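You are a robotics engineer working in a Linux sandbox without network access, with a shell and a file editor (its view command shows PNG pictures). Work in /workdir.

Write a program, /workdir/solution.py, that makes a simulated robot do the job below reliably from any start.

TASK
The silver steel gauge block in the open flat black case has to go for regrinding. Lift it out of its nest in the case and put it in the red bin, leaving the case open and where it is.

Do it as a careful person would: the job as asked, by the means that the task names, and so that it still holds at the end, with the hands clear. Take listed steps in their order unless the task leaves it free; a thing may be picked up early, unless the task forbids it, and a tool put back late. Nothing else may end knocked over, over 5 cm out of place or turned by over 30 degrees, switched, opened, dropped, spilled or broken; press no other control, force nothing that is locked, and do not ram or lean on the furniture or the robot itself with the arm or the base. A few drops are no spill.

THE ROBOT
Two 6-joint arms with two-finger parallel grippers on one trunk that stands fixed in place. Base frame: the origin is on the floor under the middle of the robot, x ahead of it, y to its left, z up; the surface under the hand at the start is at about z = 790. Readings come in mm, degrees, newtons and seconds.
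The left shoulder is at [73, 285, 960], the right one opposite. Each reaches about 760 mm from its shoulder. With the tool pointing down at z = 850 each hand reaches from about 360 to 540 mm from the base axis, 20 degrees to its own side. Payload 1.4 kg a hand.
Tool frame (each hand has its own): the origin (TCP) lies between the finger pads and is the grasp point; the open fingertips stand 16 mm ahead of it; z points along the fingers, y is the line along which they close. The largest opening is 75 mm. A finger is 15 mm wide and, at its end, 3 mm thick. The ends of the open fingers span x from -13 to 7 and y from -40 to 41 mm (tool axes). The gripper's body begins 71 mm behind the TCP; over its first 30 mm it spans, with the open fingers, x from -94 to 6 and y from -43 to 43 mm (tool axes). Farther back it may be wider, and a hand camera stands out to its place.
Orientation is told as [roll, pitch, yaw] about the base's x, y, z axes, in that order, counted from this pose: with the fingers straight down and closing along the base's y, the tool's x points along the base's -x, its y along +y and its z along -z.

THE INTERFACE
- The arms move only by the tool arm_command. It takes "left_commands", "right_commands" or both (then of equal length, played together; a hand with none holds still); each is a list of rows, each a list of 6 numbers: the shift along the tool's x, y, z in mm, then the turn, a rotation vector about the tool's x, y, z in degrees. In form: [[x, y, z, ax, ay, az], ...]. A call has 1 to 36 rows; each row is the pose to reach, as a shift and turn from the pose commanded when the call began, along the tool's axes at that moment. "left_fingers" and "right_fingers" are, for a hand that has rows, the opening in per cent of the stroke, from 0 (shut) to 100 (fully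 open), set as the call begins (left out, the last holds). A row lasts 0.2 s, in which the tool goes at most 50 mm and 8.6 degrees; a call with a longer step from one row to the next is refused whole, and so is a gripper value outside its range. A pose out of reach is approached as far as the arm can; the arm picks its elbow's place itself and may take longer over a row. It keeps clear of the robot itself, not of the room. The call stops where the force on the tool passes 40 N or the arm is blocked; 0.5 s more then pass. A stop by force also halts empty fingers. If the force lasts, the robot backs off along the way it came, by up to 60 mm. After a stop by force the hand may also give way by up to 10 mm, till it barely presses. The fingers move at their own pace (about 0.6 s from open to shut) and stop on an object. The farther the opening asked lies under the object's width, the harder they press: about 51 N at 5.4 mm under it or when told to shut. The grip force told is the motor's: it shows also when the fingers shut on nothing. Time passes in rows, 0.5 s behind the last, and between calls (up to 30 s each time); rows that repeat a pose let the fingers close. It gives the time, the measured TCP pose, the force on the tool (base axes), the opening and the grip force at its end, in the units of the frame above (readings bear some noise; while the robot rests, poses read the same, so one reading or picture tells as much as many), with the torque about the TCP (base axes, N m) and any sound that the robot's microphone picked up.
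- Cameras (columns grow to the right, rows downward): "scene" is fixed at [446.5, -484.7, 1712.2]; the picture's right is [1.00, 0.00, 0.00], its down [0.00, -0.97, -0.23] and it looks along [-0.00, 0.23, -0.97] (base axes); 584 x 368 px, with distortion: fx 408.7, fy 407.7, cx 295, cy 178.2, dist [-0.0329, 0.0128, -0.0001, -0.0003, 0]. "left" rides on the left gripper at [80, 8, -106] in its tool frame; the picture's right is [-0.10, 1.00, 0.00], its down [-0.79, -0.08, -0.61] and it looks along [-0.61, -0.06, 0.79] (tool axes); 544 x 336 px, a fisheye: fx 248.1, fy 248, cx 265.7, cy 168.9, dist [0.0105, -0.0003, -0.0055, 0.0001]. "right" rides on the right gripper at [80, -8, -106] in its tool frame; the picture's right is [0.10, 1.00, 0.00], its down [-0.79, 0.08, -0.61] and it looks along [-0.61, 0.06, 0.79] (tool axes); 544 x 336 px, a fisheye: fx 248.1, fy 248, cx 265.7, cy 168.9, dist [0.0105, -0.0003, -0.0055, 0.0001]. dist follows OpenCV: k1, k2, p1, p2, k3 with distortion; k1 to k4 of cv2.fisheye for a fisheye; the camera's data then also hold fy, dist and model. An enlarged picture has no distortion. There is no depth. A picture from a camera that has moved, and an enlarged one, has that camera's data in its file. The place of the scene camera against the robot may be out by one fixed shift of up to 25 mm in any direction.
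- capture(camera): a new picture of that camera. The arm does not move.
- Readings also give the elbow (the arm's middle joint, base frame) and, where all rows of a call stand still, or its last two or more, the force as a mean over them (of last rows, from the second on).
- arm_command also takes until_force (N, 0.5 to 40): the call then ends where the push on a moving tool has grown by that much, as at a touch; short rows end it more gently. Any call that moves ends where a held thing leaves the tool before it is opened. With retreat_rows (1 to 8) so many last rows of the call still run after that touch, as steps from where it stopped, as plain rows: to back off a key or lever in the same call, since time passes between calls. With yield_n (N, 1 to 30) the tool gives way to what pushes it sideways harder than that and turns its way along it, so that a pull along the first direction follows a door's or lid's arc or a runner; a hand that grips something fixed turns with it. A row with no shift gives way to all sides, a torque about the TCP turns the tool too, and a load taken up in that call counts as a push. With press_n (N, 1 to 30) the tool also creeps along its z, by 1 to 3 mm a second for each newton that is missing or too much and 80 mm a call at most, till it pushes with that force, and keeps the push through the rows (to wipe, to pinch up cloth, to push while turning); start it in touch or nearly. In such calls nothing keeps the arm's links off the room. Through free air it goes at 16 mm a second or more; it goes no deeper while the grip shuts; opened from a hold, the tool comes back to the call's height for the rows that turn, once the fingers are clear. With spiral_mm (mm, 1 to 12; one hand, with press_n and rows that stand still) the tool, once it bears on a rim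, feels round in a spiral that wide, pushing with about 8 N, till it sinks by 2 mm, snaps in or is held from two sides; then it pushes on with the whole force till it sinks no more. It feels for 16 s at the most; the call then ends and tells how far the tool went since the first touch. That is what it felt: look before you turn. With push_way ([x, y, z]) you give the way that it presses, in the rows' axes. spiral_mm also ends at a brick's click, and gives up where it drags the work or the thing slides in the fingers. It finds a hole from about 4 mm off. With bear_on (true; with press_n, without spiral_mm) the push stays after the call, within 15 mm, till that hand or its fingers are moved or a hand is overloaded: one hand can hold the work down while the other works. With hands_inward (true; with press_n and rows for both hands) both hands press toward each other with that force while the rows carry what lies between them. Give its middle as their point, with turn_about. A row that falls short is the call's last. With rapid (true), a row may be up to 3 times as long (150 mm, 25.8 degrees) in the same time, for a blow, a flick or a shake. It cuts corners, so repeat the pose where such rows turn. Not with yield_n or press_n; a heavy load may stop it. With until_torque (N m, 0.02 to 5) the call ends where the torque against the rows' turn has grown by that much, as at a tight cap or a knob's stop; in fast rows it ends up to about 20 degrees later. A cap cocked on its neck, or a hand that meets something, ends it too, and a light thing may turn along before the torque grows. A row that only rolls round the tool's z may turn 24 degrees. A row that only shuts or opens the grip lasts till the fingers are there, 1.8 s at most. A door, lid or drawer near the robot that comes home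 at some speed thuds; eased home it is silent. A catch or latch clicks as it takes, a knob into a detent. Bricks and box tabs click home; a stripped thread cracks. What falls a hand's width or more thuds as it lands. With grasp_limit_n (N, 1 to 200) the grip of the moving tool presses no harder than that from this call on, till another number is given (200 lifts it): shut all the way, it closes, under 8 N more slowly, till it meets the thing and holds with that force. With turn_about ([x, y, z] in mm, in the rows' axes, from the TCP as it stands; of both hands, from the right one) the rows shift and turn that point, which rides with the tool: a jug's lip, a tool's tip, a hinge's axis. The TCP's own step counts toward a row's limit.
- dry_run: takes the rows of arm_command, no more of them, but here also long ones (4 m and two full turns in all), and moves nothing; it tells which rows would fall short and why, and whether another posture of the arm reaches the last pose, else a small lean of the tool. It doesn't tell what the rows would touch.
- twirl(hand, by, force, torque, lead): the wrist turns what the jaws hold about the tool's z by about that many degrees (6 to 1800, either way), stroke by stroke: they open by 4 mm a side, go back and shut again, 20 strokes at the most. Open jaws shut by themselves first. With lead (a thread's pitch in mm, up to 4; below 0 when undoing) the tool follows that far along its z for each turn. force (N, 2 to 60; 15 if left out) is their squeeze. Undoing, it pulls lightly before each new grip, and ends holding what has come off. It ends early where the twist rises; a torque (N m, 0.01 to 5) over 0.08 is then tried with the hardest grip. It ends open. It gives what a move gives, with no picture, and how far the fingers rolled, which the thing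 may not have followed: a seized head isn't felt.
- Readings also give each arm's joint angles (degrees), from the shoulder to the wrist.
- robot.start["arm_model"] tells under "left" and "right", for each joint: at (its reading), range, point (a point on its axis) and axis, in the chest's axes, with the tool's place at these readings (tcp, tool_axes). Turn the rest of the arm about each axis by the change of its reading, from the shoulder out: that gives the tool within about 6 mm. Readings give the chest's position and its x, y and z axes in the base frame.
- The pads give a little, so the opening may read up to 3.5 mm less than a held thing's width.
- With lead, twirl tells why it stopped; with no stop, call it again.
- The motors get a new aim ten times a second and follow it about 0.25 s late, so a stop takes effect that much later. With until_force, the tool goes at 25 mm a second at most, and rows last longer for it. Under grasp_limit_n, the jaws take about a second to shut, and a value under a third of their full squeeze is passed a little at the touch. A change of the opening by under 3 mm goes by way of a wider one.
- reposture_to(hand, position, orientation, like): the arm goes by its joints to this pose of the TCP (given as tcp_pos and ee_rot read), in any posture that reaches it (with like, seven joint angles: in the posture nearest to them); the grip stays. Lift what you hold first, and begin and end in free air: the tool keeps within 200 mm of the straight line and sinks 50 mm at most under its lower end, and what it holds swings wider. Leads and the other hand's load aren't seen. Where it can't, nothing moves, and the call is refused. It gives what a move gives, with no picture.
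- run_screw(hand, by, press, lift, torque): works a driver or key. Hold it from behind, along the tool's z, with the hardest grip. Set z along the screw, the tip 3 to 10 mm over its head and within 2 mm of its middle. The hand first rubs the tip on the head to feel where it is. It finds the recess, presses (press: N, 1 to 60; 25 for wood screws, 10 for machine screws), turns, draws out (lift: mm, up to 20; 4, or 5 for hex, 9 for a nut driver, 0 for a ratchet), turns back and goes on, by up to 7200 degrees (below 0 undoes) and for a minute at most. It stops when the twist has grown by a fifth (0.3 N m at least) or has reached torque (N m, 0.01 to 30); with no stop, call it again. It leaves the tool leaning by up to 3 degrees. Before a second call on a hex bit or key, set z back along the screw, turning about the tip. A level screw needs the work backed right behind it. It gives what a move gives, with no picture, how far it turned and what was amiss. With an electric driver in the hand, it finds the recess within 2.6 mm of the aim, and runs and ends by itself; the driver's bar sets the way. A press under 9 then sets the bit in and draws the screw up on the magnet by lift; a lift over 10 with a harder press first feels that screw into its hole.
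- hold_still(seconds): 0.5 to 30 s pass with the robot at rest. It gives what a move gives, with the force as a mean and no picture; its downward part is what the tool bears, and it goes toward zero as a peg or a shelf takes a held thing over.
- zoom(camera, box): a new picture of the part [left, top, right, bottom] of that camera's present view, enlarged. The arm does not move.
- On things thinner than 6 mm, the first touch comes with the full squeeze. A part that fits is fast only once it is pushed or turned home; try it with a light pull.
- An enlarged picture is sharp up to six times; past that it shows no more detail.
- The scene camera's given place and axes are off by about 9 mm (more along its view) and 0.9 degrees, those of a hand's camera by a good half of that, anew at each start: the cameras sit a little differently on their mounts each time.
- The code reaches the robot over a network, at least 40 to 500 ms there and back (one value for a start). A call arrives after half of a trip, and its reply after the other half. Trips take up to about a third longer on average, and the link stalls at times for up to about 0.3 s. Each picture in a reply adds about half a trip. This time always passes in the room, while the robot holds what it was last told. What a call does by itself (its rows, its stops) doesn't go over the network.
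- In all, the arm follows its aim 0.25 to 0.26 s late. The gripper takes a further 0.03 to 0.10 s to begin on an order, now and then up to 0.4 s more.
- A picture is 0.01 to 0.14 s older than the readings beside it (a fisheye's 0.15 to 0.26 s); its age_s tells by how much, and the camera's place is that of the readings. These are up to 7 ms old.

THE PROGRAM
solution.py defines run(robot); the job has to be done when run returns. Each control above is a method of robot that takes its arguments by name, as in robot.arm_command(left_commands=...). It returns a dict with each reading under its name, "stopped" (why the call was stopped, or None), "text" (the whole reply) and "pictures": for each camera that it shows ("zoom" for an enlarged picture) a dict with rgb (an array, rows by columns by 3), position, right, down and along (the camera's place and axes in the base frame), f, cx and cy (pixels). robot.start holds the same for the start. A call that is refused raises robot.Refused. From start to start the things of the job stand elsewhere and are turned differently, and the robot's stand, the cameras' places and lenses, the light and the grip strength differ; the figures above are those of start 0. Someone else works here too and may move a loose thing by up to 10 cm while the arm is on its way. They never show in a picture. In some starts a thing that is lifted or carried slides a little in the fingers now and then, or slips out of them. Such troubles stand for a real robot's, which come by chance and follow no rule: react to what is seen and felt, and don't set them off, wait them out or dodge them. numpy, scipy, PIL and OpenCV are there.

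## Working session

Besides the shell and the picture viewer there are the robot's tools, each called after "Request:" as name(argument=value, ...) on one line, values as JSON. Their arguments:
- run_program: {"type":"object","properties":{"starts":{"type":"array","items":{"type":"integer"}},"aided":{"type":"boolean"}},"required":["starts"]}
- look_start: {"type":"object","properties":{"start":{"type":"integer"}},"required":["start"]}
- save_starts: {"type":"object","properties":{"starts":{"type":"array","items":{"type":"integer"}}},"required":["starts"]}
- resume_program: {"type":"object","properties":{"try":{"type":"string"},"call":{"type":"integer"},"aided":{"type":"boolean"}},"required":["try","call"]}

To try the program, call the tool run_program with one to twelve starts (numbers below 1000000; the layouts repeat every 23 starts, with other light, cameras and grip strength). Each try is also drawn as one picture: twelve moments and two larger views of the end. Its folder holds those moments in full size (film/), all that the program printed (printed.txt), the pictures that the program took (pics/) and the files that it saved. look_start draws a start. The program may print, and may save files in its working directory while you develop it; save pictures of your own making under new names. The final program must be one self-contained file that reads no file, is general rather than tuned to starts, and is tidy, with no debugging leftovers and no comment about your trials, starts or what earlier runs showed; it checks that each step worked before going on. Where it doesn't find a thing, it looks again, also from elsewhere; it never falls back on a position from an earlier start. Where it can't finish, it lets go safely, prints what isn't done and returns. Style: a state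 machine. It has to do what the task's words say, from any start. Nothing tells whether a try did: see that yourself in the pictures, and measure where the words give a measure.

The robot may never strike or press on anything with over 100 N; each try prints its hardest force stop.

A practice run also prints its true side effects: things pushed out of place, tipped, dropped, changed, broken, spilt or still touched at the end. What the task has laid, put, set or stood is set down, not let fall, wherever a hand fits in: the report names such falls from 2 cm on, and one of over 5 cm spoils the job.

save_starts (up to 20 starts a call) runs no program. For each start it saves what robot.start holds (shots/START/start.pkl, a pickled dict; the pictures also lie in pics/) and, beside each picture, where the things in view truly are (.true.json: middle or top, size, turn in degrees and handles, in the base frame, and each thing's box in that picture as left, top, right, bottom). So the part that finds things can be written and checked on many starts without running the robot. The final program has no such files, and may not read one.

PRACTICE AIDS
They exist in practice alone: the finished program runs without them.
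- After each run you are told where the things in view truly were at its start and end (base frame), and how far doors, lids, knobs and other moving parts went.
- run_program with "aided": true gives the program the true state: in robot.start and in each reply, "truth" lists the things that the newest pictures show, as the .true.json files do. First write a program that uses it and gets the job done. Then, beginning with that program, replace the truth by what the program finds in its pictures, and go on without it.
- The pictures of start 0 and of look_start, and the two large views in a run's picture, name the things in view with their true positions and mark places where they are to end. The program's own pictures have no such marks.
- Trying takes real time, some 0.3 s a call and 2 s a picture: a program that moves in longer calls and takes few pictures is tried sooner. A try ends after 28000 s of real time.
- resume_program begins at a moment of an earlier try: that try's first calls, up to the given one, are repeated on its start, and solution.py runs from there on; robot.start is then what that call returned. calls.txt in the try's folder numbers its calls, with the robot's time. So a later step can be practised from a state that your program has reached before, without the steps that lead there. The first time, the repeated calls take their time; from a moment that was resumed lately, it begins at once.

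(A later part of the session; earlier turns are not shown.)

Request:
run_program(starts=[65,66,67,68,69,70,71,72,73,74], aided=true)

```text
start 65: the program ran to its end; ended at 160 s after 139 calls; force stops 0; side effects: black case piece3 was dropped, not set down; gauge block was let fall 15 cm into its place; picture: runs/026_start65/film.png
truly, at the start (base frame, mm): gauge block middle [600.0, -118.0, 798.0], turned -90.0 degrees; rework bin top [511.0, -300.0, 794.0], turned -41.0 degrees; rework bin middle [511.0, -300.0, 852.0], turned -41.0 degrees; gauge case middle [600.0, -80.0, 796.0], turned -90.0 degrees; gauge case lid middle [662.0, -80.0, 846.0], turned to 110.0 degrees (shut 0.0, open 110.0); bit case middle [697.0, -79.0, 813.0], turned -86.0 degrees
truly, at the end (base frame, mm): gauge block middle [539.0, -237.0, 804.0], turned -100.0 degrees; rework bin top [510.0, -299.0, 794.0], turned -41.0 degrees; rework bin middle [510.0, -299.0, 852.0], turned -41.0 degrees; gauge case middle [601.0, -80.0, 796.0], turned -90.0 degrees
truly, parts that move: gauge case lid turns from 0 (shut) to 110 (open) degrees: 110 at the start, 110 to 110 on the way, 110 at the end; bit case lid turns from 0 (shut) to 110 (open) degrees: -0 at the start, -0 to -0 on the way, -0 at the end
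clear_left_arm survey calibrate view_bin view_case view_block plan approach grip lift verify view_block view_block plan approach grip lift verify view_block view_block plan approach grip lift verify check_case rest report
inject lift 5
the block has slipped out of the fingers
inject lift 6
the block has slipped out of the fingers
inject carry 0.37
the block has slipped out of the fingers
done: the gauge block lies in the red bin, and the case is open in its place

start 66: the program ran to its end; ended at 228 s after 207 calls; force stops 0; side effects: black case piece3 was dropped, not set down; gauge block was let fall 16 cm into its place; picture: runs/026_start66/film.png
truly, at the start (base frame, mm): gauge block middle [550.0, -118.0, 798.0], turned -90.0 degrees; rework bin top [677.0, -298.0, 794.0], turned -66.0 degrees; gauge case middle [550.0, -80.0, 796.0], turned -90.0 degrees; gauge case lid middle [612.0, -80.0, 846.0], turned to 110.0 degrees (shut 0.0, open 110.0); bit case middle [647.0, -79.0, 813.0], turned -86.0 degrees; bit case lid middle [651.0, -79.0, 805.0], turned to -0.0 degrees (shut 0.0, open 110.0)
truly, at the end (base frame, mm): 
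truly, parts that move: gauge case lid turns from 0 (shut) to 110 (open) degrees: 110 at the start, 110 to 110 on the way, 110 at the end; bit case lid turns from 0 (shut) to 110 (open) degrees: -0 at the start, -0 to -0 on the way, -0 at the end
clear_left_arm survey calibrate view_bin view_case view_block plan approach grip lift verify view_block plan approach view_block plan approach grip view_block plan approach grip view_block view_block view_block search view_block plan approach view_block view_block view_block search view_block view_block view_block view_block view_block check_case rest report
inject carry 0.19
the block has slipped out of the fingers
done: the gauge block lies in the red bin, and the case is open in its place

start 67: the program ran to its end; ended at 177 s after 149 calls; force stops 0; side effects: none; picture: runs/026_start67/film.png
truly, at the start (base frame, mm): gauge block middle [550.0, -168.0, 798.0], turned -90.0 degrees; rework bin top [578.0, -387.0, 794.0], turned -121.0 degrees; rework bin middle [578.0, -387.0, 852.0], turned -121.0 degrees; gauge case middle [550.0, -130.0, 796.0], turned -90.0 degrees; gauge case lid middle [612.0, -130.0, 846.0], turned to 110.0 degrees (shut 0.0, open 110.0); bit case middle [647.0, -129.0, 813.0], turned -86.0 degrees; bit case lid middle [651.0, -129.0, 805.0], turned to -0.0 degrees (shut 0.0, open 110.0)
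truly, at the end (base frame, mm): gauge block middle [555.0, -372.0, 798.0], turned -121.0 degrees; rework bin top [578.0, -387.0, 794.0], turned -121.0 degrees; rework bin middle [578.0, -387.0, 852.0], turned -121.0 degrees; gauge case middle [551.0, -129.0, 796.0], turned -90.0 degrees; gauge case lid middle [613.0, -129.0, 846.0], turned to 110.0 degrees (shut 0.0, open 110.0); bit case middle [647.0, -129.0, 813.0], turned -86.0 degrees
truly, parts that move: gauge case lid turns from 0 (shut) to 110 (open) degrees: 110 at the start, 110 to 110 on the way, 110 at the end; bit case lid turns from 0 (shut) to 110 (open) degrees: -0 at the start, -0 to -0 on the way, -0 at the end
clear_left_arm survey calibrate view_bin view_case view_block plan approach grip lift verify view_block plan approach grip lift verify view_block plan approach grip lift verify view_block plan approach grip lift enter_bin set_down check_case rest report
inject lean (-33, 30)
the block has slipped out of the fingers
inject carry 0.15
the block has slipped out of the fingers
inject lift 6
the block has slipped out of the fingers
done: the gauge block lies in the red bin, and the case is open in its place

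start 68: the program ran to its end; ended at 331 s after 278 calls; force stops 0; side effects: black case piece3 was dropped, not set down; gauge block was let fall 9 cm into its place; picture: runs/026_start68/film.png
truly, at the start (base frame, mm): gauge block middle [550.0, -168.0, 798.0], turned -90.0 degrees; rework bin top [526.0, -410.0, 794.0], turned -103.0 degrees; rework bin middle [526.0, -410.0, 852.0], turned -103.0 degrees; gauge case middle [550.0, -130.0, 796.0], turned -90.0 degrees; gauge case lid middle [612.0, -130.0, 846.0], turned to 110.0 degrees (shut 0.0, open 110.0); bit case middle [647.0, -129.0, 813.0], turned -86.0 degrees; bit case lid middle [651.0, -129.0, 805.0], turned to -0.0 degrees (shut 0.0, open 110.0)
truly, at the end (base frame, mm): gauge block middle [542.0, -185.0, 803.0], turned -3.0 degrees; rework bin top [526.0, -410.0, 794.0], turned -103.0 degrees; rework bin middle [526.0, -410.0, 852.0], turned -103.0 degrees; gauge case middle [552.0, -131.0, 796.0], turned -90.0 degrees; gauge case lid middle [614.0, -131.0, 846.0], turned to 110.0 degrees (shut 0.0, open 110.0); bit case middle [647.0, -129.0, 813.0], turned -86.0 degrees; bit case lid middle [650.0, -129.0, 805.0], turned to -0.0 degrees (shut 0.0, open 110.0)
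truly, parts that move: gauge case lid turns from 0 (shut) to 110 (open) degrees: 110 at the start, 110 to 110 on the way, 110 at the end; bit case lid turns from 0 (shut) to 110 (open) degrees: -0 at the start, -0 to -0 on the way, -0 at the end
clear_left_arm survey calibrate view_bin view_case view_block plan approach view_block plan approach grip lift verify view_block plan approach grip lift verify view_block plan approach view_block plan approach view_block plan approach view_block plan approach view_block plan approach view_block plan approach view_block plan approach view_block plan approach view_block plan approach view_block plan approach view_block plan approach view_block put_back rest report
inject carry 0.07
the block has slipped out of the fingers
inject lift 5
the block has slipped out of the fingers
not done: no progress at the step 'plan'

start 69: the program ran to its end; ended at 204 s after 169 calls; force stops 0; side effects: none; picture: runs/026_start69/film.png
truly, at the start (base frame, mm): gauge block middle [550.0, -118.0, 798.0], turned -90.0 degrees; rework bin top [483.0, -463.0, 794.0], turned 24.0 degrees; rework bin middle [483.0, -463.0, 852.0], turned 24.0 degrees; gauge case middle [550.0, -80.0, 796.0], turned -90.0 degrees
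truly, at the end (base frame, mm): gauge block middle [478.0, -449.0, 798.0], turned -158.0 degrees; rework bin top [483.0, -463.0, 794.0], turned 24.0 degrees; rework bin middle [483.0, -463.0, 852.0], turned 24.0 degrees; gauge case middle [552.0, -78.0, 796.0], turned -90.0 degrees; gauge case lid middle [614.0, -78.0, 846.0], turned to 110.0 degrees (shut 0.0, open 110.0)
truly, parts that move: gauge case lid turns from 0 (shut) to 110 (open) degrees: 110 at the start, 109.9 to 110 on the way, 110 at the end; bit case lid turns from 0 (shut) to 110 (open) degrees: -0 at the start, -0 to -0 on the way, -0 at the end
clear_left_arm survey calibrate view_bin view_case view_block plan approach grip lift verify view_block plan approach grip lift verify view_block plan approach grip lift verify view_block plan approach view_block plan approach grip lift enter_bin set_down check_case rest report
inject lift 7
the block has slipped out of the fingers
inject lift 7
the block has slipped out of the fingers
inject lean (-30, -20)
the block has slipped out of the fingers
done: the gauge block lies in the red bin, and the case is open in its place

start 70: the program ran to its end; ended at 237 s after 197 calls; force stops 0; side effects: none; picture: runs/026_start70/film.png
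truly, at the start (base frame, mm): gauge block middle [600.0, -118.0, 798.0], turned -90.0 degrees; rework bin top [634.0, -375.0, 794.0], turned -2.0 degrees; rework bin middle [634.0, -375.0, 852.0], turned -2.0 degrees; gauge case middle [600.0, -80.0, 796.0], turned -90.0 degrees; gauge case lid middle [662.0, -80.0, 846.0], turned to 110.0 degrees (shut 0.0, open 110.0)
truly, at the end (base frame, mm): gauge block middle [674.0, -394.0, 804.0], turned -160.0 degrees; rework bin top [634.0, -375.0, 794.0], turned -2.0 degrees; rework bin middle [634.0, -375.0, 852.0], turned -2.0 degrees
truly, parts that move: gauge case lid turns from 0 (shut) to 110 (open) degrees: 110 at the start, 110 to 110 on the way, 110 at the end; bit case lid turns from 0 (shut) to 110 (open) degrees: -0 at the start, -0 to -0 on the way, -0 at the end
clear_left_arm survey calibrate view_bin view_case view_block plan approach grip lift verify view_block plan approach grip lift verify view_block plan approach grip lift verify view_block plan approach grip lift verify view_block plan approach grip lift enter_bin set_down check_case rest report
inject carry 0.17
the block has slipped out of the fingers
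inject lift 6
the block has slipped out of the fingers
inject lift 6
the block has slipped out of the fingers
the block has slipped out of the fingers
done: the gauge block lies in the red bin, and the case is open in its place

start 71: the program ran to its end; ended at 354 s after 301 calls; force stops 0; side effects: black case piece3 was dropped, not set down; gauge block was let fall 17 cm into its place; picture: runs/026_start71/film.png
truly, at the start (base frame, mm): gauge block middle [600.0, -168.0, 798.0], turned -90.0 degrees; rework bin top [516.0, -450.0, 794.0], turned -159.0 degrees; rework bin middle [516.0, -450.0, 852.0], turned -159.0 degrees; gauge case middle [600.0, -130.0, 796.0], turned -90.0 degrees; gauge case lid middle [662.0, -130.0, 846.0], turned to 110.0 degrees (shut 0.0, open 110.0)
truly, at the end (base frame, mm): gauge block middle [559.0, 77.0, 794.0], turned -13.0 degrees; rework bin top [516.0, -450.0, 794.0], turned -159.0 degrees; rework bin middle [516.0, -450.0, 852.0], turned -159.0 degrees; gauge case middle [600.0, -130.0, 796.0], turned -90.0 degrees; gauge case lid middle [662.0, -129.0, 846.0], turned to 109.7 degrees (shut 0.0, open 110.0)
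truly, parts that move: gauge case lid turns from 0 (shut) to 110 (open) degrees: 110 at the start, 109.6 to 110 on the way, 109.7 at the end; bit case lid turns from 0 (shut) to 110 (open) degrees: -0 at the start, -0 to -0 on the way, -0 at the end
clear_left_arm survey calibrate view_bin view_case view_block plan approach view_block plan approach grip lift verify view_block plan approach view_block plan approach view_block plan approach grip lift verify view_block view_block view_block view_block view_block search view_block view_block plan approach view_block plan approach view_block plan approach view_block plan approach view_block plan approach view_block plan approach view_block plan approach view_block plan approach view_block plan approach view_block put_back rest report
inject carry 0.26
the block has slipped out of the fingers
inject carry 0.1
the block has slipped out of the fingers
not done: no progress at the step 'plan'

start 72: the program ran to its end; ended at 205 s after 153 calls; force stops 0; side effects: none; picture: runs/026_start72/film.png
truly, at the start (base frame, mm): gauge block middle [600.0, -118.0, 798.0], turned -90.0 degrees; rework bin top [560.0, -332.0, 794.0], turned 27.0 degrees; rework bin middle [560.0, -332.0, 852.0], turned 27.0 degrees; gauge case middle [600.0, -80.0, 796.0], turned -90.0 degrees; gauge case lid middle [662.0, -80.0, 846.0], turned to 110.0 degrees (shut 0.0, open 110.0)
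truly, at the end (base frame, mm): gauge block middle [604.0, -390.0, 798.0], turned 30.0 degrees; rework bin top [560.0, -332.0, 794.0], turned 27.0 degrees; rework bin middle [560.0, -332.0, 852.0], turned 27.0 degrees
truly, parts that move: gauge case lid turns from 0 (shut) to 110 (open) degrees: 110 at the start, 106.6 to 110 on the way, 108.6 at the end; bit case lid turns from 0 (shut) to 110 (open) degrees: -0 at the start, -0 to -0 on the way, -0 at the end
clear_left_arm survey calibrate view_bin view_case view_block plan approach grip lift verify view_block plan approach grip lift verify view_block plan approach grip lift verify view_block plan approach grip lift enter_bin set_down verify check_case rest report
inject lift 7
the block has slipped out of the fingers
inject lift 6
the block has slipped out of the fingers
inject lift 7
the block has slipped out of the fingers
done: the gauge block lies in the red bin, and the case is open in its place

start 73: the program ran to its end; ended at 275 s after 244 calls; force stops 0; side effects: none; picture: runs/026_start73/film.png
truly, at the start (base frame, mm): gauge block middle [550.0, -118.0, 798.0], turned -90.0 degrees; rework bin top [442.0, -361.0, 794.0], turned 92.0 degrees; rework bin middle [442.0, -361.0, 852.0], turned 92.0 degrees; gauge case middle [550.0, -80.0, 796.0], turned -90.0 degrees; gauge case lid middle [612.0, -80.0, 846.0], turned to 110.0 degrees (shut 0.0, open 110.0); bit case middle [647.0, -79.0, 813.0], turned -86.0 degrees
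truly, at the end (base frame, mm): gauge block middle [414.0, -363.0, 798.0], turned -176.0 degrees; rework bin top [442.0, -361.0, 794.0], turned 92.0 degrees; rework bin middle [442.0, -361.0, 852.0], turned 92.0 degrees; gauge case middle [551.0, -80.0, 796.0], turned -90.0 degrees; gauge case lid middle [613.0, -80.0, 846.0], turned to 110.0 degrees (shut 0.0, open 110.0)
truly, parts that move: gauge case lid turns from 0 (shut) to 110 (open) degrees: 110 at the start, 110 to 110 on the way, 110 at the end; bit case lid turns from 0 (shut) to 110 (open) degrees: -0 at the start, -0 to -0 on the way, -0 at the end
clear_left_arm survey survey calibrate view_bin view_case view_block plan approach view_block plan approach grip lift verify view_block plan approach grip lift verify view_block plan approach grip lift verify view_block plan approach drag view_block plan approach grip lift verify view_block plan approach grip lift enter_bin set_down check_case rest report
inject lift 6
the block has slipped out of the fingers
inject carry 0.3
the block has slipped out of the fingers
inject lift 7
the block has slipped out of the fingers
the block has slipped out of the fingers
done: the gauge block lies in the red bin, and the case is open in its place

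start 74: the program ran to its end; ended at 460 s after 334 calls; force stops 0; side effects: none; picture: runs/026_start74/film.png
truly, at the start (base frame, mm): gauge block middle [600.0, -118.0, 798.0], turned -90.0 degrees; rework bin top [666.0, -315.0, 794.0], turned 15.0 degrees; rework bin middle [666.0, -315.0, 852.0], turned 15.0 degrees; gauge case middle [600.0, -80.0, 796.0], turned -90.0 degrees; gauge case lid middle [662.0, -80.0, 846.0], turned to 110.0 degrees (shut 0.0, open 110.0); bit case middle [697.0, -79.0, 813.0], turned -86.0 degrees; bit case lid middle [701.0, -79.0, 805.0], turned to -0.0 degrees (shut 0.0, open 110.0)
truly, at the end (base frame, mm): gauge block middle [714.0, -359.0, 798.0], turned -145.0 degrees; rework bin top [666.0, -315.0, 794.0], turned 15.0 degrees; rework bin middle [666.0, -315.0, 852.0], turned 15.0 degrees
truly, parts that move: gauge case lid turns from 0 (shut) to 110 (open) degrees: 110 at the start, 110 to 110 on the way, 110 at the end; bit case lid turns from 0 (shut) to 110 (open) degrees: -0 at the start, -0 to -0 on the way, -0 at the end
clear_left_arm survey calibrate view_bin view_case view_block plan approach view_block plan approach grip lift verify view_block plan approach grip lift verify view_block plan approach grip lift verify view_block plan approach view_block plan approach drag view_block plan approach drag view_block plan approach drag view_block plan approach drag view_block plan approach grip view_block plan approach grip lift enter_bin set_down verify check_case rest report
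inject lift 5
the block has slipped out of the fingers
inject lean (-36, 10)
the block has slipped out of the fingers
inject carry 0.31
the block has slipped out of the fingers
done: the gauge block lies in the red bin, and the case is open in its place
```

```bash
cd /workdir; ls runs | tail -30; wc -l dev/p*.py
```

```text
023_start57
023_start58
024_start100
024_start101
024_start102
024_start103
024_start104
024_start105
024_start106
024_start107
024_start108
024_start109
024_start110
024_start111
025_start59
025_start60
025_start61
025_start62
025_start63
025_start64
026_start65
026_start66
026_start67
026_start68
026_start69
026_start70
026_start71
026_start72
026_start73
026_start74
  233 dev/p1_geom.py
  349 dev/p2_vision.py
  302 dev/p3_plan.py
  565 dev/p4_job.py
   11 dev/pics.py
   55 dev/plan0.py
   39 dev/probe_lib.py
 1554 total
```

```bash
cd /workdir; cat dev/p4_job.py
```

```text
# ---------------------------------------------------------------- the robot

STROKE = 75.0
ROW_MM, ROW_DEGREES, MAX_ROWS = 26.0, 4.8, 36
RISING_LAG = (6.0, 15.0, 1.8)                # how far a rising hand trails its command: out, up, tilt
MOST_OVERTRAVEL = 18.0                       # the soft arm presses with about a newton per mm of it
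DRAG_PRESS = 6.0                             # how far under the top of a block the fingertips aim to drag it
MOST_DRAGS = 4
PAD_GIVE = 1.2                               # the opening reads this much under a held width
LEFT_REST = np.array([290.0, 270.0, 1000.0])
REST = pose_at([290, -330, 1000, 5, 0, 0])
ASIDE = [pose_at([230, -440, 1010, 0, 0, 0]), pose_at([250, -170, 1010, 0, 0, 0])]
OVER_TABLE = [pose_at([x, y, 1020, 20, 0, 0]) for x, y in ((470, -330), (450, -120), (420, -510), (390, 20))]


def read_pose(reading, hand):
    turn = Rotation.from_euler("xyz", reading[f"{hand}_ee_rot"], degrees=True)
    return Pose(reading[f"{hand}_tcp_pos"], turn.as_matrix() @ DOWN)


def rows_for(start, poses):
    steps = (start.inverse() @ pose for pose in poses)
    return [np.r_[step.p, rotation_vector(step.R)].round(3).tolist() for step in steps]


def ahead_of_lag(pose):
    """What to command for a rising hand to get to a pose, as far as the reach allows."""
    out, up, tilt = RISING_LAG
    lag = np.r_[out * unit((pose.p - ARM_BASE)[:2]), up, tilt, 0, 0]
    aims = (pose_at(stance_of(pose) + share * lag) for share in (1, 0.7, 0.4))
    return next((aim for aim in aims if strain(aim.p, aim.R) < 10), pose)


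def arm_solids(reading):
    """Convex pieces that cover both hands and forearms."""
    solids, joint = [], box(45, 45, -45, 45)
    for hand in ("left", "right"):
        tool = read_pose(reading, hand)
        wrist, _, ahead = wrist_of(tool.p, tool.R)
        solids += [tool(HAND + HAND_PER_GAP * STROKE)]
        solids += [np.vstack([wrist + joint, end + joint]) for end in (reading[f"{hand}_elbow"], wrist + 50 * ahead)]
    return solids


class Arm:
    """The right arm, its gripper and its camera."""

    def __init__(self, robot):
        self.robot, self.reading = robot, robot.start
        self.commanded, self.holding = self.pose, False
        self.told_mount = self.pose.inverse() @ View(robot.start["pictures"]["right"]).pose
        self.mount = Fit(self.told_mount, 0.0, 0)

    @property
    def pose(self):
        return read_pose(self.reading, "right")

    @property
    def gap(self):
        return self.reading["right_finger_gap"]

    def play(self, poses, **options):
        """Send one call; False if it was stopped or fell well short."""
        self.reading = self.robot.arm_command(right_commands=rows_for(self.commanded, poses), **options)
        short_of_it = "out of reach" in self.reading["text"] and self.pose.differs(poses[-1], 22, 6)
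        whole = not self.reading["stopped"] and not short_of_it
        self.commanded = poses[-1] if whole else self.pose
        self.holding = self.holding and self.gap > min(FLAT) / 2
        return whole

    def move(self, *waypoints, pace=1.0):
        """Go smoothly through the waypoints; False if the arm did not get there."""
        stances = np.array([stance_of(pose) for pose in (self.commanded, *waypoints)])
        legs = np.diff(stances, axis=0)
        turns = abs(np.diff(bearing(stances))) + np.linalg.norm(legs[:, 3:], axis=1)
        rows = np.maximum(np.linalg.norm(legs[:, :3], axis=1) / ROW_MM, turns / ROW_DEGREES) / pace
        marks = np.r_[0, np.cumsum(rows + 1e-6)]
        t = np.r_[np.linspace(0, 1, int(marks[-1]) + 3)[1:], 1]
        poses = [pose_at([np.interp(at, marks, column) for column in stances.T])
                 for at in marks[-1] * t * t * (3 - 2 * t)]
        return all(self.play(poses[i:i + MAX_ROWS]) for i in range(0, len(poses), MAX_ROWS))

    def rise(self, *waypoints, pace=1.0):
        """Take up the joints' friction, then go up through the waypoints."""
        return self.move(*[ahead_of_lag(pose) for pose in (self.pose, *waypoints)], pace=pace)

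    def travel(self, goal):
        """Get clear of everything on the table if need be, then go to a pose in free air."""
        here = stance_of(self.pose)
        if here[2] < TABLE_Z + CLEAR - 20:
            lifts = [pose_at(np.r_[here[:2] - back * (here[:2] - ARM_BASE[:2]), TABLE_Z + CLEAR, here[3] + tilt, here[4:]])
                     for back, tilt in ((0, 0), (0.02, 5), (0.05, 10), (0.1, 15))]
            if not self.rise(min(lifts, key=lambda pose: strain(pose.p, pose.R))):
                return False
        return self.move(ahead_of_lag(goal))

    def line_up(self, goal):
        """Shift sideways till the reading is at a goal along the line on which the fingers close."""
        for _ in range(5):
            miss = goal.local(self.pose.p)[1]
            if abs(miss) < 0.8 or not self.play([self.commanded.nudged(np.r_[-miss * goal.R[:2, 1], 0, 0, 0, 0])] * 2):
                break

    def sink(self, goal):
        """Go down gently to a goal or onto what is in the way."""
        lead = self.commanded.p - self.pose.p
        for _ in range(4):
            miss = self.pose.step_to(goal)
            aim = self.commanded.nudged(miss)
            if miss[2] > -1.2 or np.linalg.norm(aim.p - goal.p - lead) > MOST_OVERTRAVEL:
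                break
            if not self.move(aim, pace=0.35) or self.pose.step_to(goal)[2] < 0.7 * miss[2]:
                break

    def lower(self, goal):
        """Sink to a goal, then ease off; returns the height left over it."""
        self.sink(goal)
        self.move(self.pose)
        return self.pose.p[2] - goal.p[2]

    def set_gap(self, gap):
        self.holding = False
        self.play([self.commanded] * 4, right_fingers=float(np.clip(100 * gap / STROKE, 0, 100)))

    def calibrate(self):
        """Measure the camera's mount on the fingertips, keeping the clearest fit."""
        view = View(self.robot.capture(camera="right")["pictures"]["right"])
        fingers = fit_fingers(view, view.pose @ self.told_mount.inverse(), self.gap)
        print("      fingers", fingers and (round(fingers.share, 2), fingers.count, self.told_mount.step_to(fingers.pose.inverse() @ view.pose).round(1)))  # DEV
        if fingers and fingers.share > self.mount.share:
            self.mount = fingers._replace(pose=fingers.pose.inverse() @ view.pose)

    def view(self, picture):
        """A hand picture with the camera's measured mount, the hand itself blanked out."""
        view = View(picture)
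        tool = view.pose @ self.told_mount.inverse()
        view.pose = tool @ self.mount.pose
        view.hide([tool(solid) for solid in hand_solids(self.gap, self.holding)], 6 if self.mount.share else 18)
        return view

    def look(self):
        return self.view(self.robot.capture(camera="right")["pictures"]["right"])

    def look_closely(self, view, point, radius):
        """An enlargement of the part of the present view round a point; None if it is out of sight."""
        part = view.part_round(point, radius)
        return part and self.view(self.robot.zoom(camera="right", box=part)["pictures"]["zoom"])

    def look_at(self, points, nearest, bin_pose=None):
        """Go to where the hand camera has the points in clear view, and look."""
        lens = View(self.robot.start["pictures"]["right"])
        lens.pose = self.mount.pose
        lens.hide(hand_solids(self.gap, self.holding), 6)
        self.travel(plan_vantage(lens, points, nearest, bin_pose))
        return self.look()


# ---------------------------------------------------------------- the job

class Job:
    """The state machine. Each state is a method that returns the name of the next one."""

    MOST_VISITS = {"view_block": 40, "search": 4}
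    VIEWPOINTS = [(None, "scene")] + [(pose, "scene") for pose in ASIDE] + [(pose, "hand") for pose in OVER_TABLE]

    def __init__(self, robot):
        self.robot, self.arm = robot, Arm(robot)
        self.visits = Counter()
        self.table = WORK_MIDDLE                   # these four as the hand camera last saw them
        self.bin = self.case = self.block = None
        self.bin_from_above = None                 # the bin as the hand camera saw it from over it
        self.red_in_scene = 0.0                    # each scene pixel's last vote for being bin
        self.front_known = False                   # whether the bin's low front has been told from its back
        self.nested = False                        # whether the block lies level on the floor of the case
        self.leans = False                         # whether it leans on the tray's wall
        self.fallen = False                        # whether it has left the fingers, and may lie any way up
        self.patches, self.places = [], []         # where to look next for the case, and for the block
        self.grasp = self.release = self.held = None
        self.drag_by = None                        # set while the block is to be drawn free, not grasped
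        self.problems = []

    @property
    def sizes(self):
        return (FLAT, ON_SIDE, ON_END) if self.fallen else (FLAT,)

    def run(self):
        state = "clear_left_arm"
        while state:
            self.visits[state] += 1
            if self.visits[state] > self.MOST_VISITS.get(state, 14):
                state = self.fail(f"no progress at the step '{state}'")
            print(f"{self.arm.reading['time']:6.1f} s  {state}")
            try:
                state = getattr(self, state)()
            except self.robot.Refused as refusal:
                self.problems.append(f"the robot refused a call at the step '{state}': {refusal}")
                state = {"put_back": "rest", "rest": "report"}.get(state, "put_back")

    def fail(self, problem):
        self.problems.append(problem)
        return "put_back"

    # ------------------------------------------------------------ seeing

    def scene(self, part=None):
        """A scene picture or an enlarged part of it, the arms blanked out."""
        if part:
            view = View(self.robot.zoom(camera="scene", box=part)["pictures"]["zoom"])
        else:
            view = View(self.robot.capture(camera="scene")["pictures"]["scene"])
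        view.hide(arm_solids(self.arm.reading), 6)
        return view

    def bin_has_moved(self):
        """Whether red and bare table have changed places since the scene camera last showed them."""
        before, now = self.red_in_scene, bin_images(self.scene())[1]
        moved = (before * now < -0.5).sum() > 300
        print("      scene change", (before * now < -0.5).sum())  # DEV
        self.red_in_scene = now if moved else np.where(abs(now) > 0.5, now, before)
        return moved

    def scene_shows_block_in_bin(self):
        view = self.scene()
        bin_pose = find_bin(view)
        part = bin_pose and view.part_round(bin_pose.p, 130)
        if not part:
            return False
        close = self.scene(part)
        spots = spot_blocks(close, bin_pose.slid(0, 0, z=FLOOR), 120, self.sizes, None, bin_pose)
        fits = [fit_block(close, spot, False) for spot in spots[:4]]
        print("      scene blocks", [(s.size, bin_pose.local(f.pose.p).round(), round(f.share, 2), f.count) for s, f in zip(spots, fits)])  # DEV
        return any(is_block(fit, CLEARLY) and in_bin(bin_pose, fit.pose.p) for fit in fits)

    def measure_block(self, view, rough, nested, least):
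        """Fit the block in an enlarged picture; True if at least that share of its outline is seen."""
        close = self.arm.look_closely(view, rough.pose.p, 32)
        fit = close and (fit_leaning(close, rough) if self.leans else fit_block(close, rough, nested))
        print("      block", rough.size, nested, self.leans, fit and (fit.pose.p.round(1), round(fit.share, 2), fit.count, rough.pose.step_to(fit.pose).round(1), "in case", self.case.local(fit.pose.p).round(), (100 * self.case.R.T @ fit.pose.R[:, 2]).round()))  # DEV
        if not fit or not is_block(fit, least) or fit.pose.differs(rough.pose, 30, 35):
            return False
        self.block, self.nested = Block(fit.pose, rough.size), nested
        return True

    def measure_leaning(self, view, spot):
        """Fit the block at a spot beside the tray's wall, leaning on it; True if it is clearly there."""
        at_wall = abs(max(abs(self.case.local(spot.pose.p)[:2]) - TRAY[:2])) < FLAT[0]
        close = self.fallen and at_wall and self.arm.look_closely(view, spot.pose.p, 45)
        fit = close and max((fit_leaning(close, rough) for rough in spot_leaning(close, spot)), key=lambda fit: fit.count)
        print("      leaning", fit and (round(fit.share, 2), fit.count, "in case", self.case.local(fit.pose.p).round(), (100 * self.case.R.T @ fit.pose.R[:, 2]).round()))  # DEV
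        if not fit or fit.count < LEANING_CLEARLY:
            return False
        self.block, self.nested, self.leans = Block(fit.pose, FLAT), False, True
        return True

    def find_block(self, view, point):
        """Spot and measure the block round a point in a hand view: lying flat, else leaning, else standing."""
        floor = self.table.under(point).slid(0, 0, z=FLOOR)
        wide = self.arm.look_closely(view, floor.p, 120) or view
        spots = spot_blocks(wide, floor, 120, self.sizes, self.case, self.bin)[:5]
        spots.sort(key=lambda spot: not in_tray(self.case, spot.pose.p))
        self.leans = False
        return (any(self.measure_block(view, spot, False, CLEARLY) for spot in spots if spot.size == FLAT)
                or any(self.measure_leaning(view, spot) for spot in spots)
                or any(self.measure_block(view, spot, False, CLEARLY) for spot in spots if spot.size != FLAT))

    def sight_block(self, place):
        """Look at a place from above, and measure the block if it is seen round there."""
        inside = self.bin if in_bin(self.bin, place.p) else None
        view = self.arm.look_at(place(rectangle(25, 25, 0) if inside else rectangle(40, 60, 0)), 230, inside)
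        case = follow_case(view, self.case)
        if not case and np.linalg.norm(place.p - self.case.p) < 100:
            case = find_case(view, self.case)
        bin_pose = follow_bin(view, seen_beside(self.bin, case) if case else self.bin, self.front_known)
        self.table = (bin_pose if inside else case) or bin_pose or case or self.table
        self.bin, self.case = bin_pose or seen_beside(self.bin, self.table), case or seen_beside(self.case, self.table)
        print("      sight", place.p.round(), "bin", bin_pose and bin_pose.p.round(1), "case", case and case.p.round(1))  # DEV
        if not self.find_block(view, place.p):
            return False
        level = self.case.footprint(self.block.pose).slid(0, 0, z=FLOOR + self.block.size[2])
        if case and in_tray(case, level.p) and not level.differs(self.block.pose, 8, 7):
            self.block, self.nested, self.leans = Block(level, self.block.size), True, False
        return True

    def follow_block(self):
        """Look again and update case and block, if in sight; False if they are no longer where they were."""
        view, rough = self.arm.look(), self.block
        if not view.shows(view.project(rough.pose.p[None]), 25)[0]:
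            return True
        if in_tray(self.case, rough.pose.p):
            case = follow_case(view, self.case)
            print("      case", case and self.case.step_to(case).round(1))  # DEV
            if not case:
                return False
            rough, self.case, self.table = rough.seen_from(self.case).carried_by(case), case, case
        return self.measure_block(view, rough, self.nested, STILL_THERE)

    # ------------------------------------------------------------ moving

    def back_out(self, frame, plan, stage):
        """Leave along a planned way in, from a stage of it."""
        return self.arm.rise(*[frame @ pose for pose in plan.poses[min(stage + 1, STAGES - 1):]])

    def can_release(self):
        """Plan the way into the bin for the block as it is or will be held."""
        self.release = plan_release(self.bin_from_above, self.front_known, self.held, self.grasp.width)
        print("      release", round(self.release.cost), round(self.release.clearance, 1), stance_of(self.bin_from_above @ self.release.poses[0]).round())  # DEV
        return self.release.clearance > 4

    def look_again(self, stage):
        """Give up the grasp at a stage of it, and look for the block anew."""
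        self.back_out(self.block.pose, self.grasp, stage)
        self.places = [self.table.under(self.block.pose.p), self.case]
        return "view_block"

    def leave_bin(self, stage):
        """Give up the way into the bin at a stage of it."""
        if stage < STAGES - 1:
            self.back_out(self.bin, self.release, stage)
        return "view_bin" if self.arm.holding else self.slipped()

    def slipped(self):
        """The block has left the fingers, most likely under the hand."""
        print("the block has slipped out of the fingers")
        self.fallen = True
        self.block = self.held.carried_by(self.arm.pose)
        return "verify"

    # ------------------------------------------------------------ states

    def clear_left_arm(self):
        """Take the idle arm out of the way and out of the scene camera's view."""
        left = read_pose(self.arm.reading, "left")
        if left.p[1] < LEFT_REST[1] - 50:
            count = int(np.linalg.norm(LEFT_REST - left.p) / ROW_MM) + 1
            poses = [Pose(p, left.R) for p in np.linspace(left.p, LEFT_REST, count + 1)[1:]]
            self.arm.reading = self.robot.arm_command(left_commands=rows_for(left, poses))
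            if self.arm.reading["stopped"]:
                return self.fail("the left arm could not be moved aside")
        return "survey"

    def survey(self):
        """Get rough places of bin and case, from one more viewpoint each time."""
        pose, camera = self.VIEWPOINTS[(self.visits["survey"] - 1) % len(self.VIEWPOINTS)]
        if pose and (camera == "hand" or not self.arm.holding):
            self.arm.travel(pose)
        view = self.scene() if camera == "scene" else self.arm.look()
        if camera == "scene":
            self.red_in_scene = bin_images(view)[1]
        if not self.bin:
            found = find_bin(view)
            self.bin = found and levelled(found)
        self.patches = self.patches or black_patches(view)[:3]
        print("      survey", self.bin and self.bin.p.round(), [p.p.round() for p in self.patches])  # DEV
        if not self.bin or not (self.case or self.patches):
            return "survey"
        return "view_bin" if self.arm.mount.share else "calibrate"

    def calibrate(self):
        """Measure where the hand camera sits, from the fingertips seen against the table."""
        self.arm.set_gap(STROKE)
        for pose in OVER_TABLE:
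            self.arm.travel(pose)
            self.arm.calibrate()
            if self.arm.mount.share > 0.95:
                break
        return "view_bin" if self.arm.mount.share else self.fail("the hand camera does not show the fingertips")

    def view_bin(self):
        """Measure the bin with the hand camera."""
        loaded = self.arm.holding
        view = self.arm.look_at(self.bin(BIN_SHAPE.corners), 280)
        if loaded and not self.arm.holding:
            return self.slipped()
        aimed_at, self.bin = self.bin, find_bin(view, self.bin)
        if not self.bin:
            return "survey"
        self.table = self.bin_from_above = self.bin
        self.front_known = shows_front(view, self.bin)
        print("      bin", self.bin.p.round(1), WORK_MIDDLE.step_to(self.bin)[3:].round(1), self.front_known)  # DEV
        if np.linalg.norm(levelled(self.bin).p - levelled(aimed_at).p) > 70:
            return "view_bin"
        if loaded:
            return "enter_bin" if self.can_release() else self.fail("the hand cannot reach the floor of the bin")
        return "view_block" if self.case else "view_case"

    def view_case(self):
        """Find the open case with the hand camera, at the next black patch."""
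        if not self.patches:
            return "survey"
        patch = self.patches.pop(0)
        self.case = find_case(self.arm.look_at(patch(rectangle(110, 100, 0)), 260), patch)
        print("      case", self.case and (self.case.p.round(1), WORK_MIDDLE.step_to(self.case)[3:].round(1)))  # DEV
        if not self.case:
            return "view_case"
        self.table, self.places = self.case, [self.case]
        return "view_block"

    def view_block(self):
        """Look for the block at the next likely place."""
        if not self.places:
            return "search"
        if not self.sight_block(self.places.pop(0)):
            return "view_block"
        return "check_case" if in_bin(self.bin, self.block.pose.p) else "plan"

    def search(self):
        """List more places: what the scene camera shows, and a ring round where the block should be."""
        self.arm.travel(ASIDE[self.visits["search"] % len(ASIDE)])
        spots = spot_blocks(self.scene(), WORK_MIDDLE, 420, self.sizes, levelled(self.case), levelled(self.bin))
        last = self.table.under((self.block.pose if self.block else self.case).p)
        ring = [last.slid(0, 0, yaw).slid(70 + 50 * self.visits["search"], 0) for yaw in range(0, 360, 60)]
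        places = [self.table.under(spot.pose.p) for spot in spots[:3]] + [self.case] + ring
        self.places = [place for place in places if in_work_area(place.p)]
        return "view_block"

    def plan(self):
        """Choose how to take the block and how to put it down, before touching anything."""
        site = Site(self.block, self.table, self.case, self.bin)
        self.grasp, self.drag_by = site.plan_grasp(), None
        print("      grasp", round(self.grasp.cost), round(self.grasp.clearance, 1), round(self.grasp.gap), stance_of(self.block.pose @ self.grasp.poses[0]).round())  # DEV
        if self.grasp.clearance < 1.0 + 1.5 * (self.visits["grip"] - self.visits["lift"]) and self.visits["drag"] < MOST_DRAGS:
            press = site.plan_press()
            print("      press", round(press.cost), round(press.clearance, 1), stance_of(self.block.pose @ press.poses[0]).round(), site.way_into_the_open().round())  # DEV
            if press.clearance > 0:
                self.grasp, self.drag_by = press, site.way_into_the_open()
                return "approach"
        if self.grasp.clearance < 0:
            return self.fail("the hand cannot get at the block where it lies")
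        self.held = Block(self.grasp.poses[0].inverse(), self.block.size)
        return "approach" if self.can_release() else self.fail("the hand cannot reach the floor of the bin")

    def approach(self):
        """Come down to just over the block in stages, looking again at each."""
        self.arm.set_gap(self.grasp.gap)
        for stage in (7, 5, 3, 1):
            goal = self.block.pose @ self.grasp.poses[stage]
            arrived = self.arm.travel(goal) if stage == 7 else self.arm.move(goal)
            if stage in (5, 3) and self.bin_has_moved():
                self.look_again(stage)
                return "view_bin"
            if not arrived or not self.follow_block():
                return self.look_again(stage)
        return "grip" if self.drag_by is None else "drag"

    def drag(self):
        """Draw the block into the open with the fingertips on its top."""
        self.arm.line_up(self.block.pose @ self.grasp.poses[1])
        self.arm.sink((self.block.pose @ self.grasp.poses[0]).nudged(np.r_[0, 0, -DRAG_PRESS, 0, 0, 0]))
        self.arm.look()  # DEV
        step = np.r_[self.drag_by, 0, 0, 0]
        self.arm.move(self.arm.commanded.nudged(step), pace=0.2)
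        self.arm.look()  # DEV
        self.block = Block(self.block.pose.nudged(step), self.block.size)
        return self.look_again(0)

    def grip(self):
        """Line the fingers up with the block, lower them to its floor and shut them."""
        for _ in range(4):
            near = self.block.pose @ self.grasp.poses[1]
            print("      near", near.local(self.arm.pose.p).round(1))  # DEV
            if abs(near.local(self.arm.pose.p)[1]) < 1.5:
                break
            self.arm.line_up(near)
            if not self.follow_block():
                return self.look_again(1)
        goal = self.block.pose @ self.grasp.poses[0]
        if self.arm.lower(goal.nudged(np.r_[0, 0, 0.5, 0, 0, 0])) > 5:
            return self.look_again(0)
        print("      at", self.arm.pose.step_to(goal).round(1), self.arm.reading["right_force"])  # DEV
        self.arm.look()  # DEV
        self.arm.set_gap(0)
        print("      gap", self.arm.gap, self.grasp.width)  # DEV
        if abs(self.arm.gap + PAD_GIVE - self.grasp.width) > 1.5:
            self.arm.set_gap(self.grasp.gap)
            return self.look_again(0)
        self.arm.holding = True
        return "lift"

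    def lift(self):
        """Lift the block straight out of its place, then up to where it clears everything."""
        risen = self.arm.rise(self.block.pose @ self.grasp.poses[1], pace=0.5)
        print("      risen", (self.block.pose @ self.grasp.poses[1]).step_to(self.arm.pose).round(1))  # DEV
        if risen or not self.arm.reading["stopped"]:
            self.back_out(self.block.pose, self.grasp, 1)
        if not self.arm.holding:
            return self.slipped()
        if self.arm.pose.p[2] < self.block.pose.p[2] + 2 * NEAR:
            return self.fail("the block could not be lifted")
        return "enter_bin"

    def enter_bin(self):
        """Carry the block over the bin and down into it in stages, checking the bin's place at each."""
        self.bin = self.bin_from_above
        for stage in (7, 5, 3):
            goal = self.bin @ self.release.poses[stage]
            arrived = self.arm.travel(goal) if stage == 7 else self.arm.move(goal)
            seen = arrived and self.arm.holding and follow_bin(self.arm.look(), self.bin, self.front_known)
            print("      bin", seen and self.bin.step_to(seen).round(1), "off", goal.step_to(self.arm.pose).round(1))  # DEV
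            if seen and (stage == 7 or not seen.differs(self.bin, 15, 4)):
                self.bin = self.table = seen
            elif stage > 3 or not arrived or not self.arm.holding:
                return self.leave_bin(stage)
        return "set_down"

    def set_down(self):
        """Lower the block onto the floor of the bin, let go and leave."""
        goal = self.bin @ self.release.poses[0]
        above = self.arm.lower(goal.nudged(np.r_[0, 0, -3, 0, 0, 0]))
        print("      at", self.arm.pose.step_to(goal).round(1), self.arm.reading["right_force"])  # DEV
        self.arm.look()  # DEV
        if self.arm.holding and above > 12:
            return self.leave_bin(0)
        self.block = self.held.carried_by(self.arm.pose)
        self.arm.set_gap(self.release.gap)
        self.arm.rise(*[self.bin @ pose for pose in self.release.poses[1:4]])
        self.fallen = True
        seen = self.find_block(self.arm.look(), self.block.pose.p) and in_bin(self.bin, self.block.pose.p)
        self.back_out(self.bin, self.release, 3)
        return "check_case" if seen else "verify"

    def verify(self):
        """See the block lie in the bin, any way up; else look for it where it left the hand."""
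        self.arm.travel(ASIDE[0])
        self.arm.set_gap(STROKE)
        if self.scene_shows_block_in_bin():
            return "check_case"
        self.places = [self.table.under(self.block.pose.p), self.case, self.bin.slid(0, 50), self.bin.slid(0, -50)]
        return "view_block"

    def check_case(self):
        """See that the case is still open and in its place."""
        view = self.arm.look_at(self.case(CASE_SHAPE.corners), 250)
        case = follow_case(view, self.case) or find_case(view, self.case)
        print("      case", case and self.case.step_to(case).round(1))  # DEV
        if not case or levelled(case).differs(levelled(self.case), 50, 30):
            self.problems.append("the case is not seen open in its place")
        return "rest"

    def put_back(self):
        """The job cannot be finished: a block in the hand is set down where it was taken."""
        if self.arm.holding:
            if self.arm.travel(self.block.pose @ self.grasp.poses[-1]):
                self.arm.move(*[self.block.pose @ pose for pose in self.grasp.poses[-2:0:-1]])
                self.arm.lower(self.block.pose @ self.grasp.poses[0])
                self.arm.set_gap(self.grasp.gap)
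                self.back_out(self.block.pose, self.grasp, 0)
        return "rest"

    def rest(self):
        """Take the hand clear of the table."""
        self.arm.travel(REST)
        self.scene()  # DEV
        return "report"

    def report(self):
        for problem in self.problems:
            print(f"not done: {problem}")
        if not self.problems:
            print("done: the gauge block lies in the red bin, and the case is open in its place")


def run(robot):
    Job(robot).run()
```

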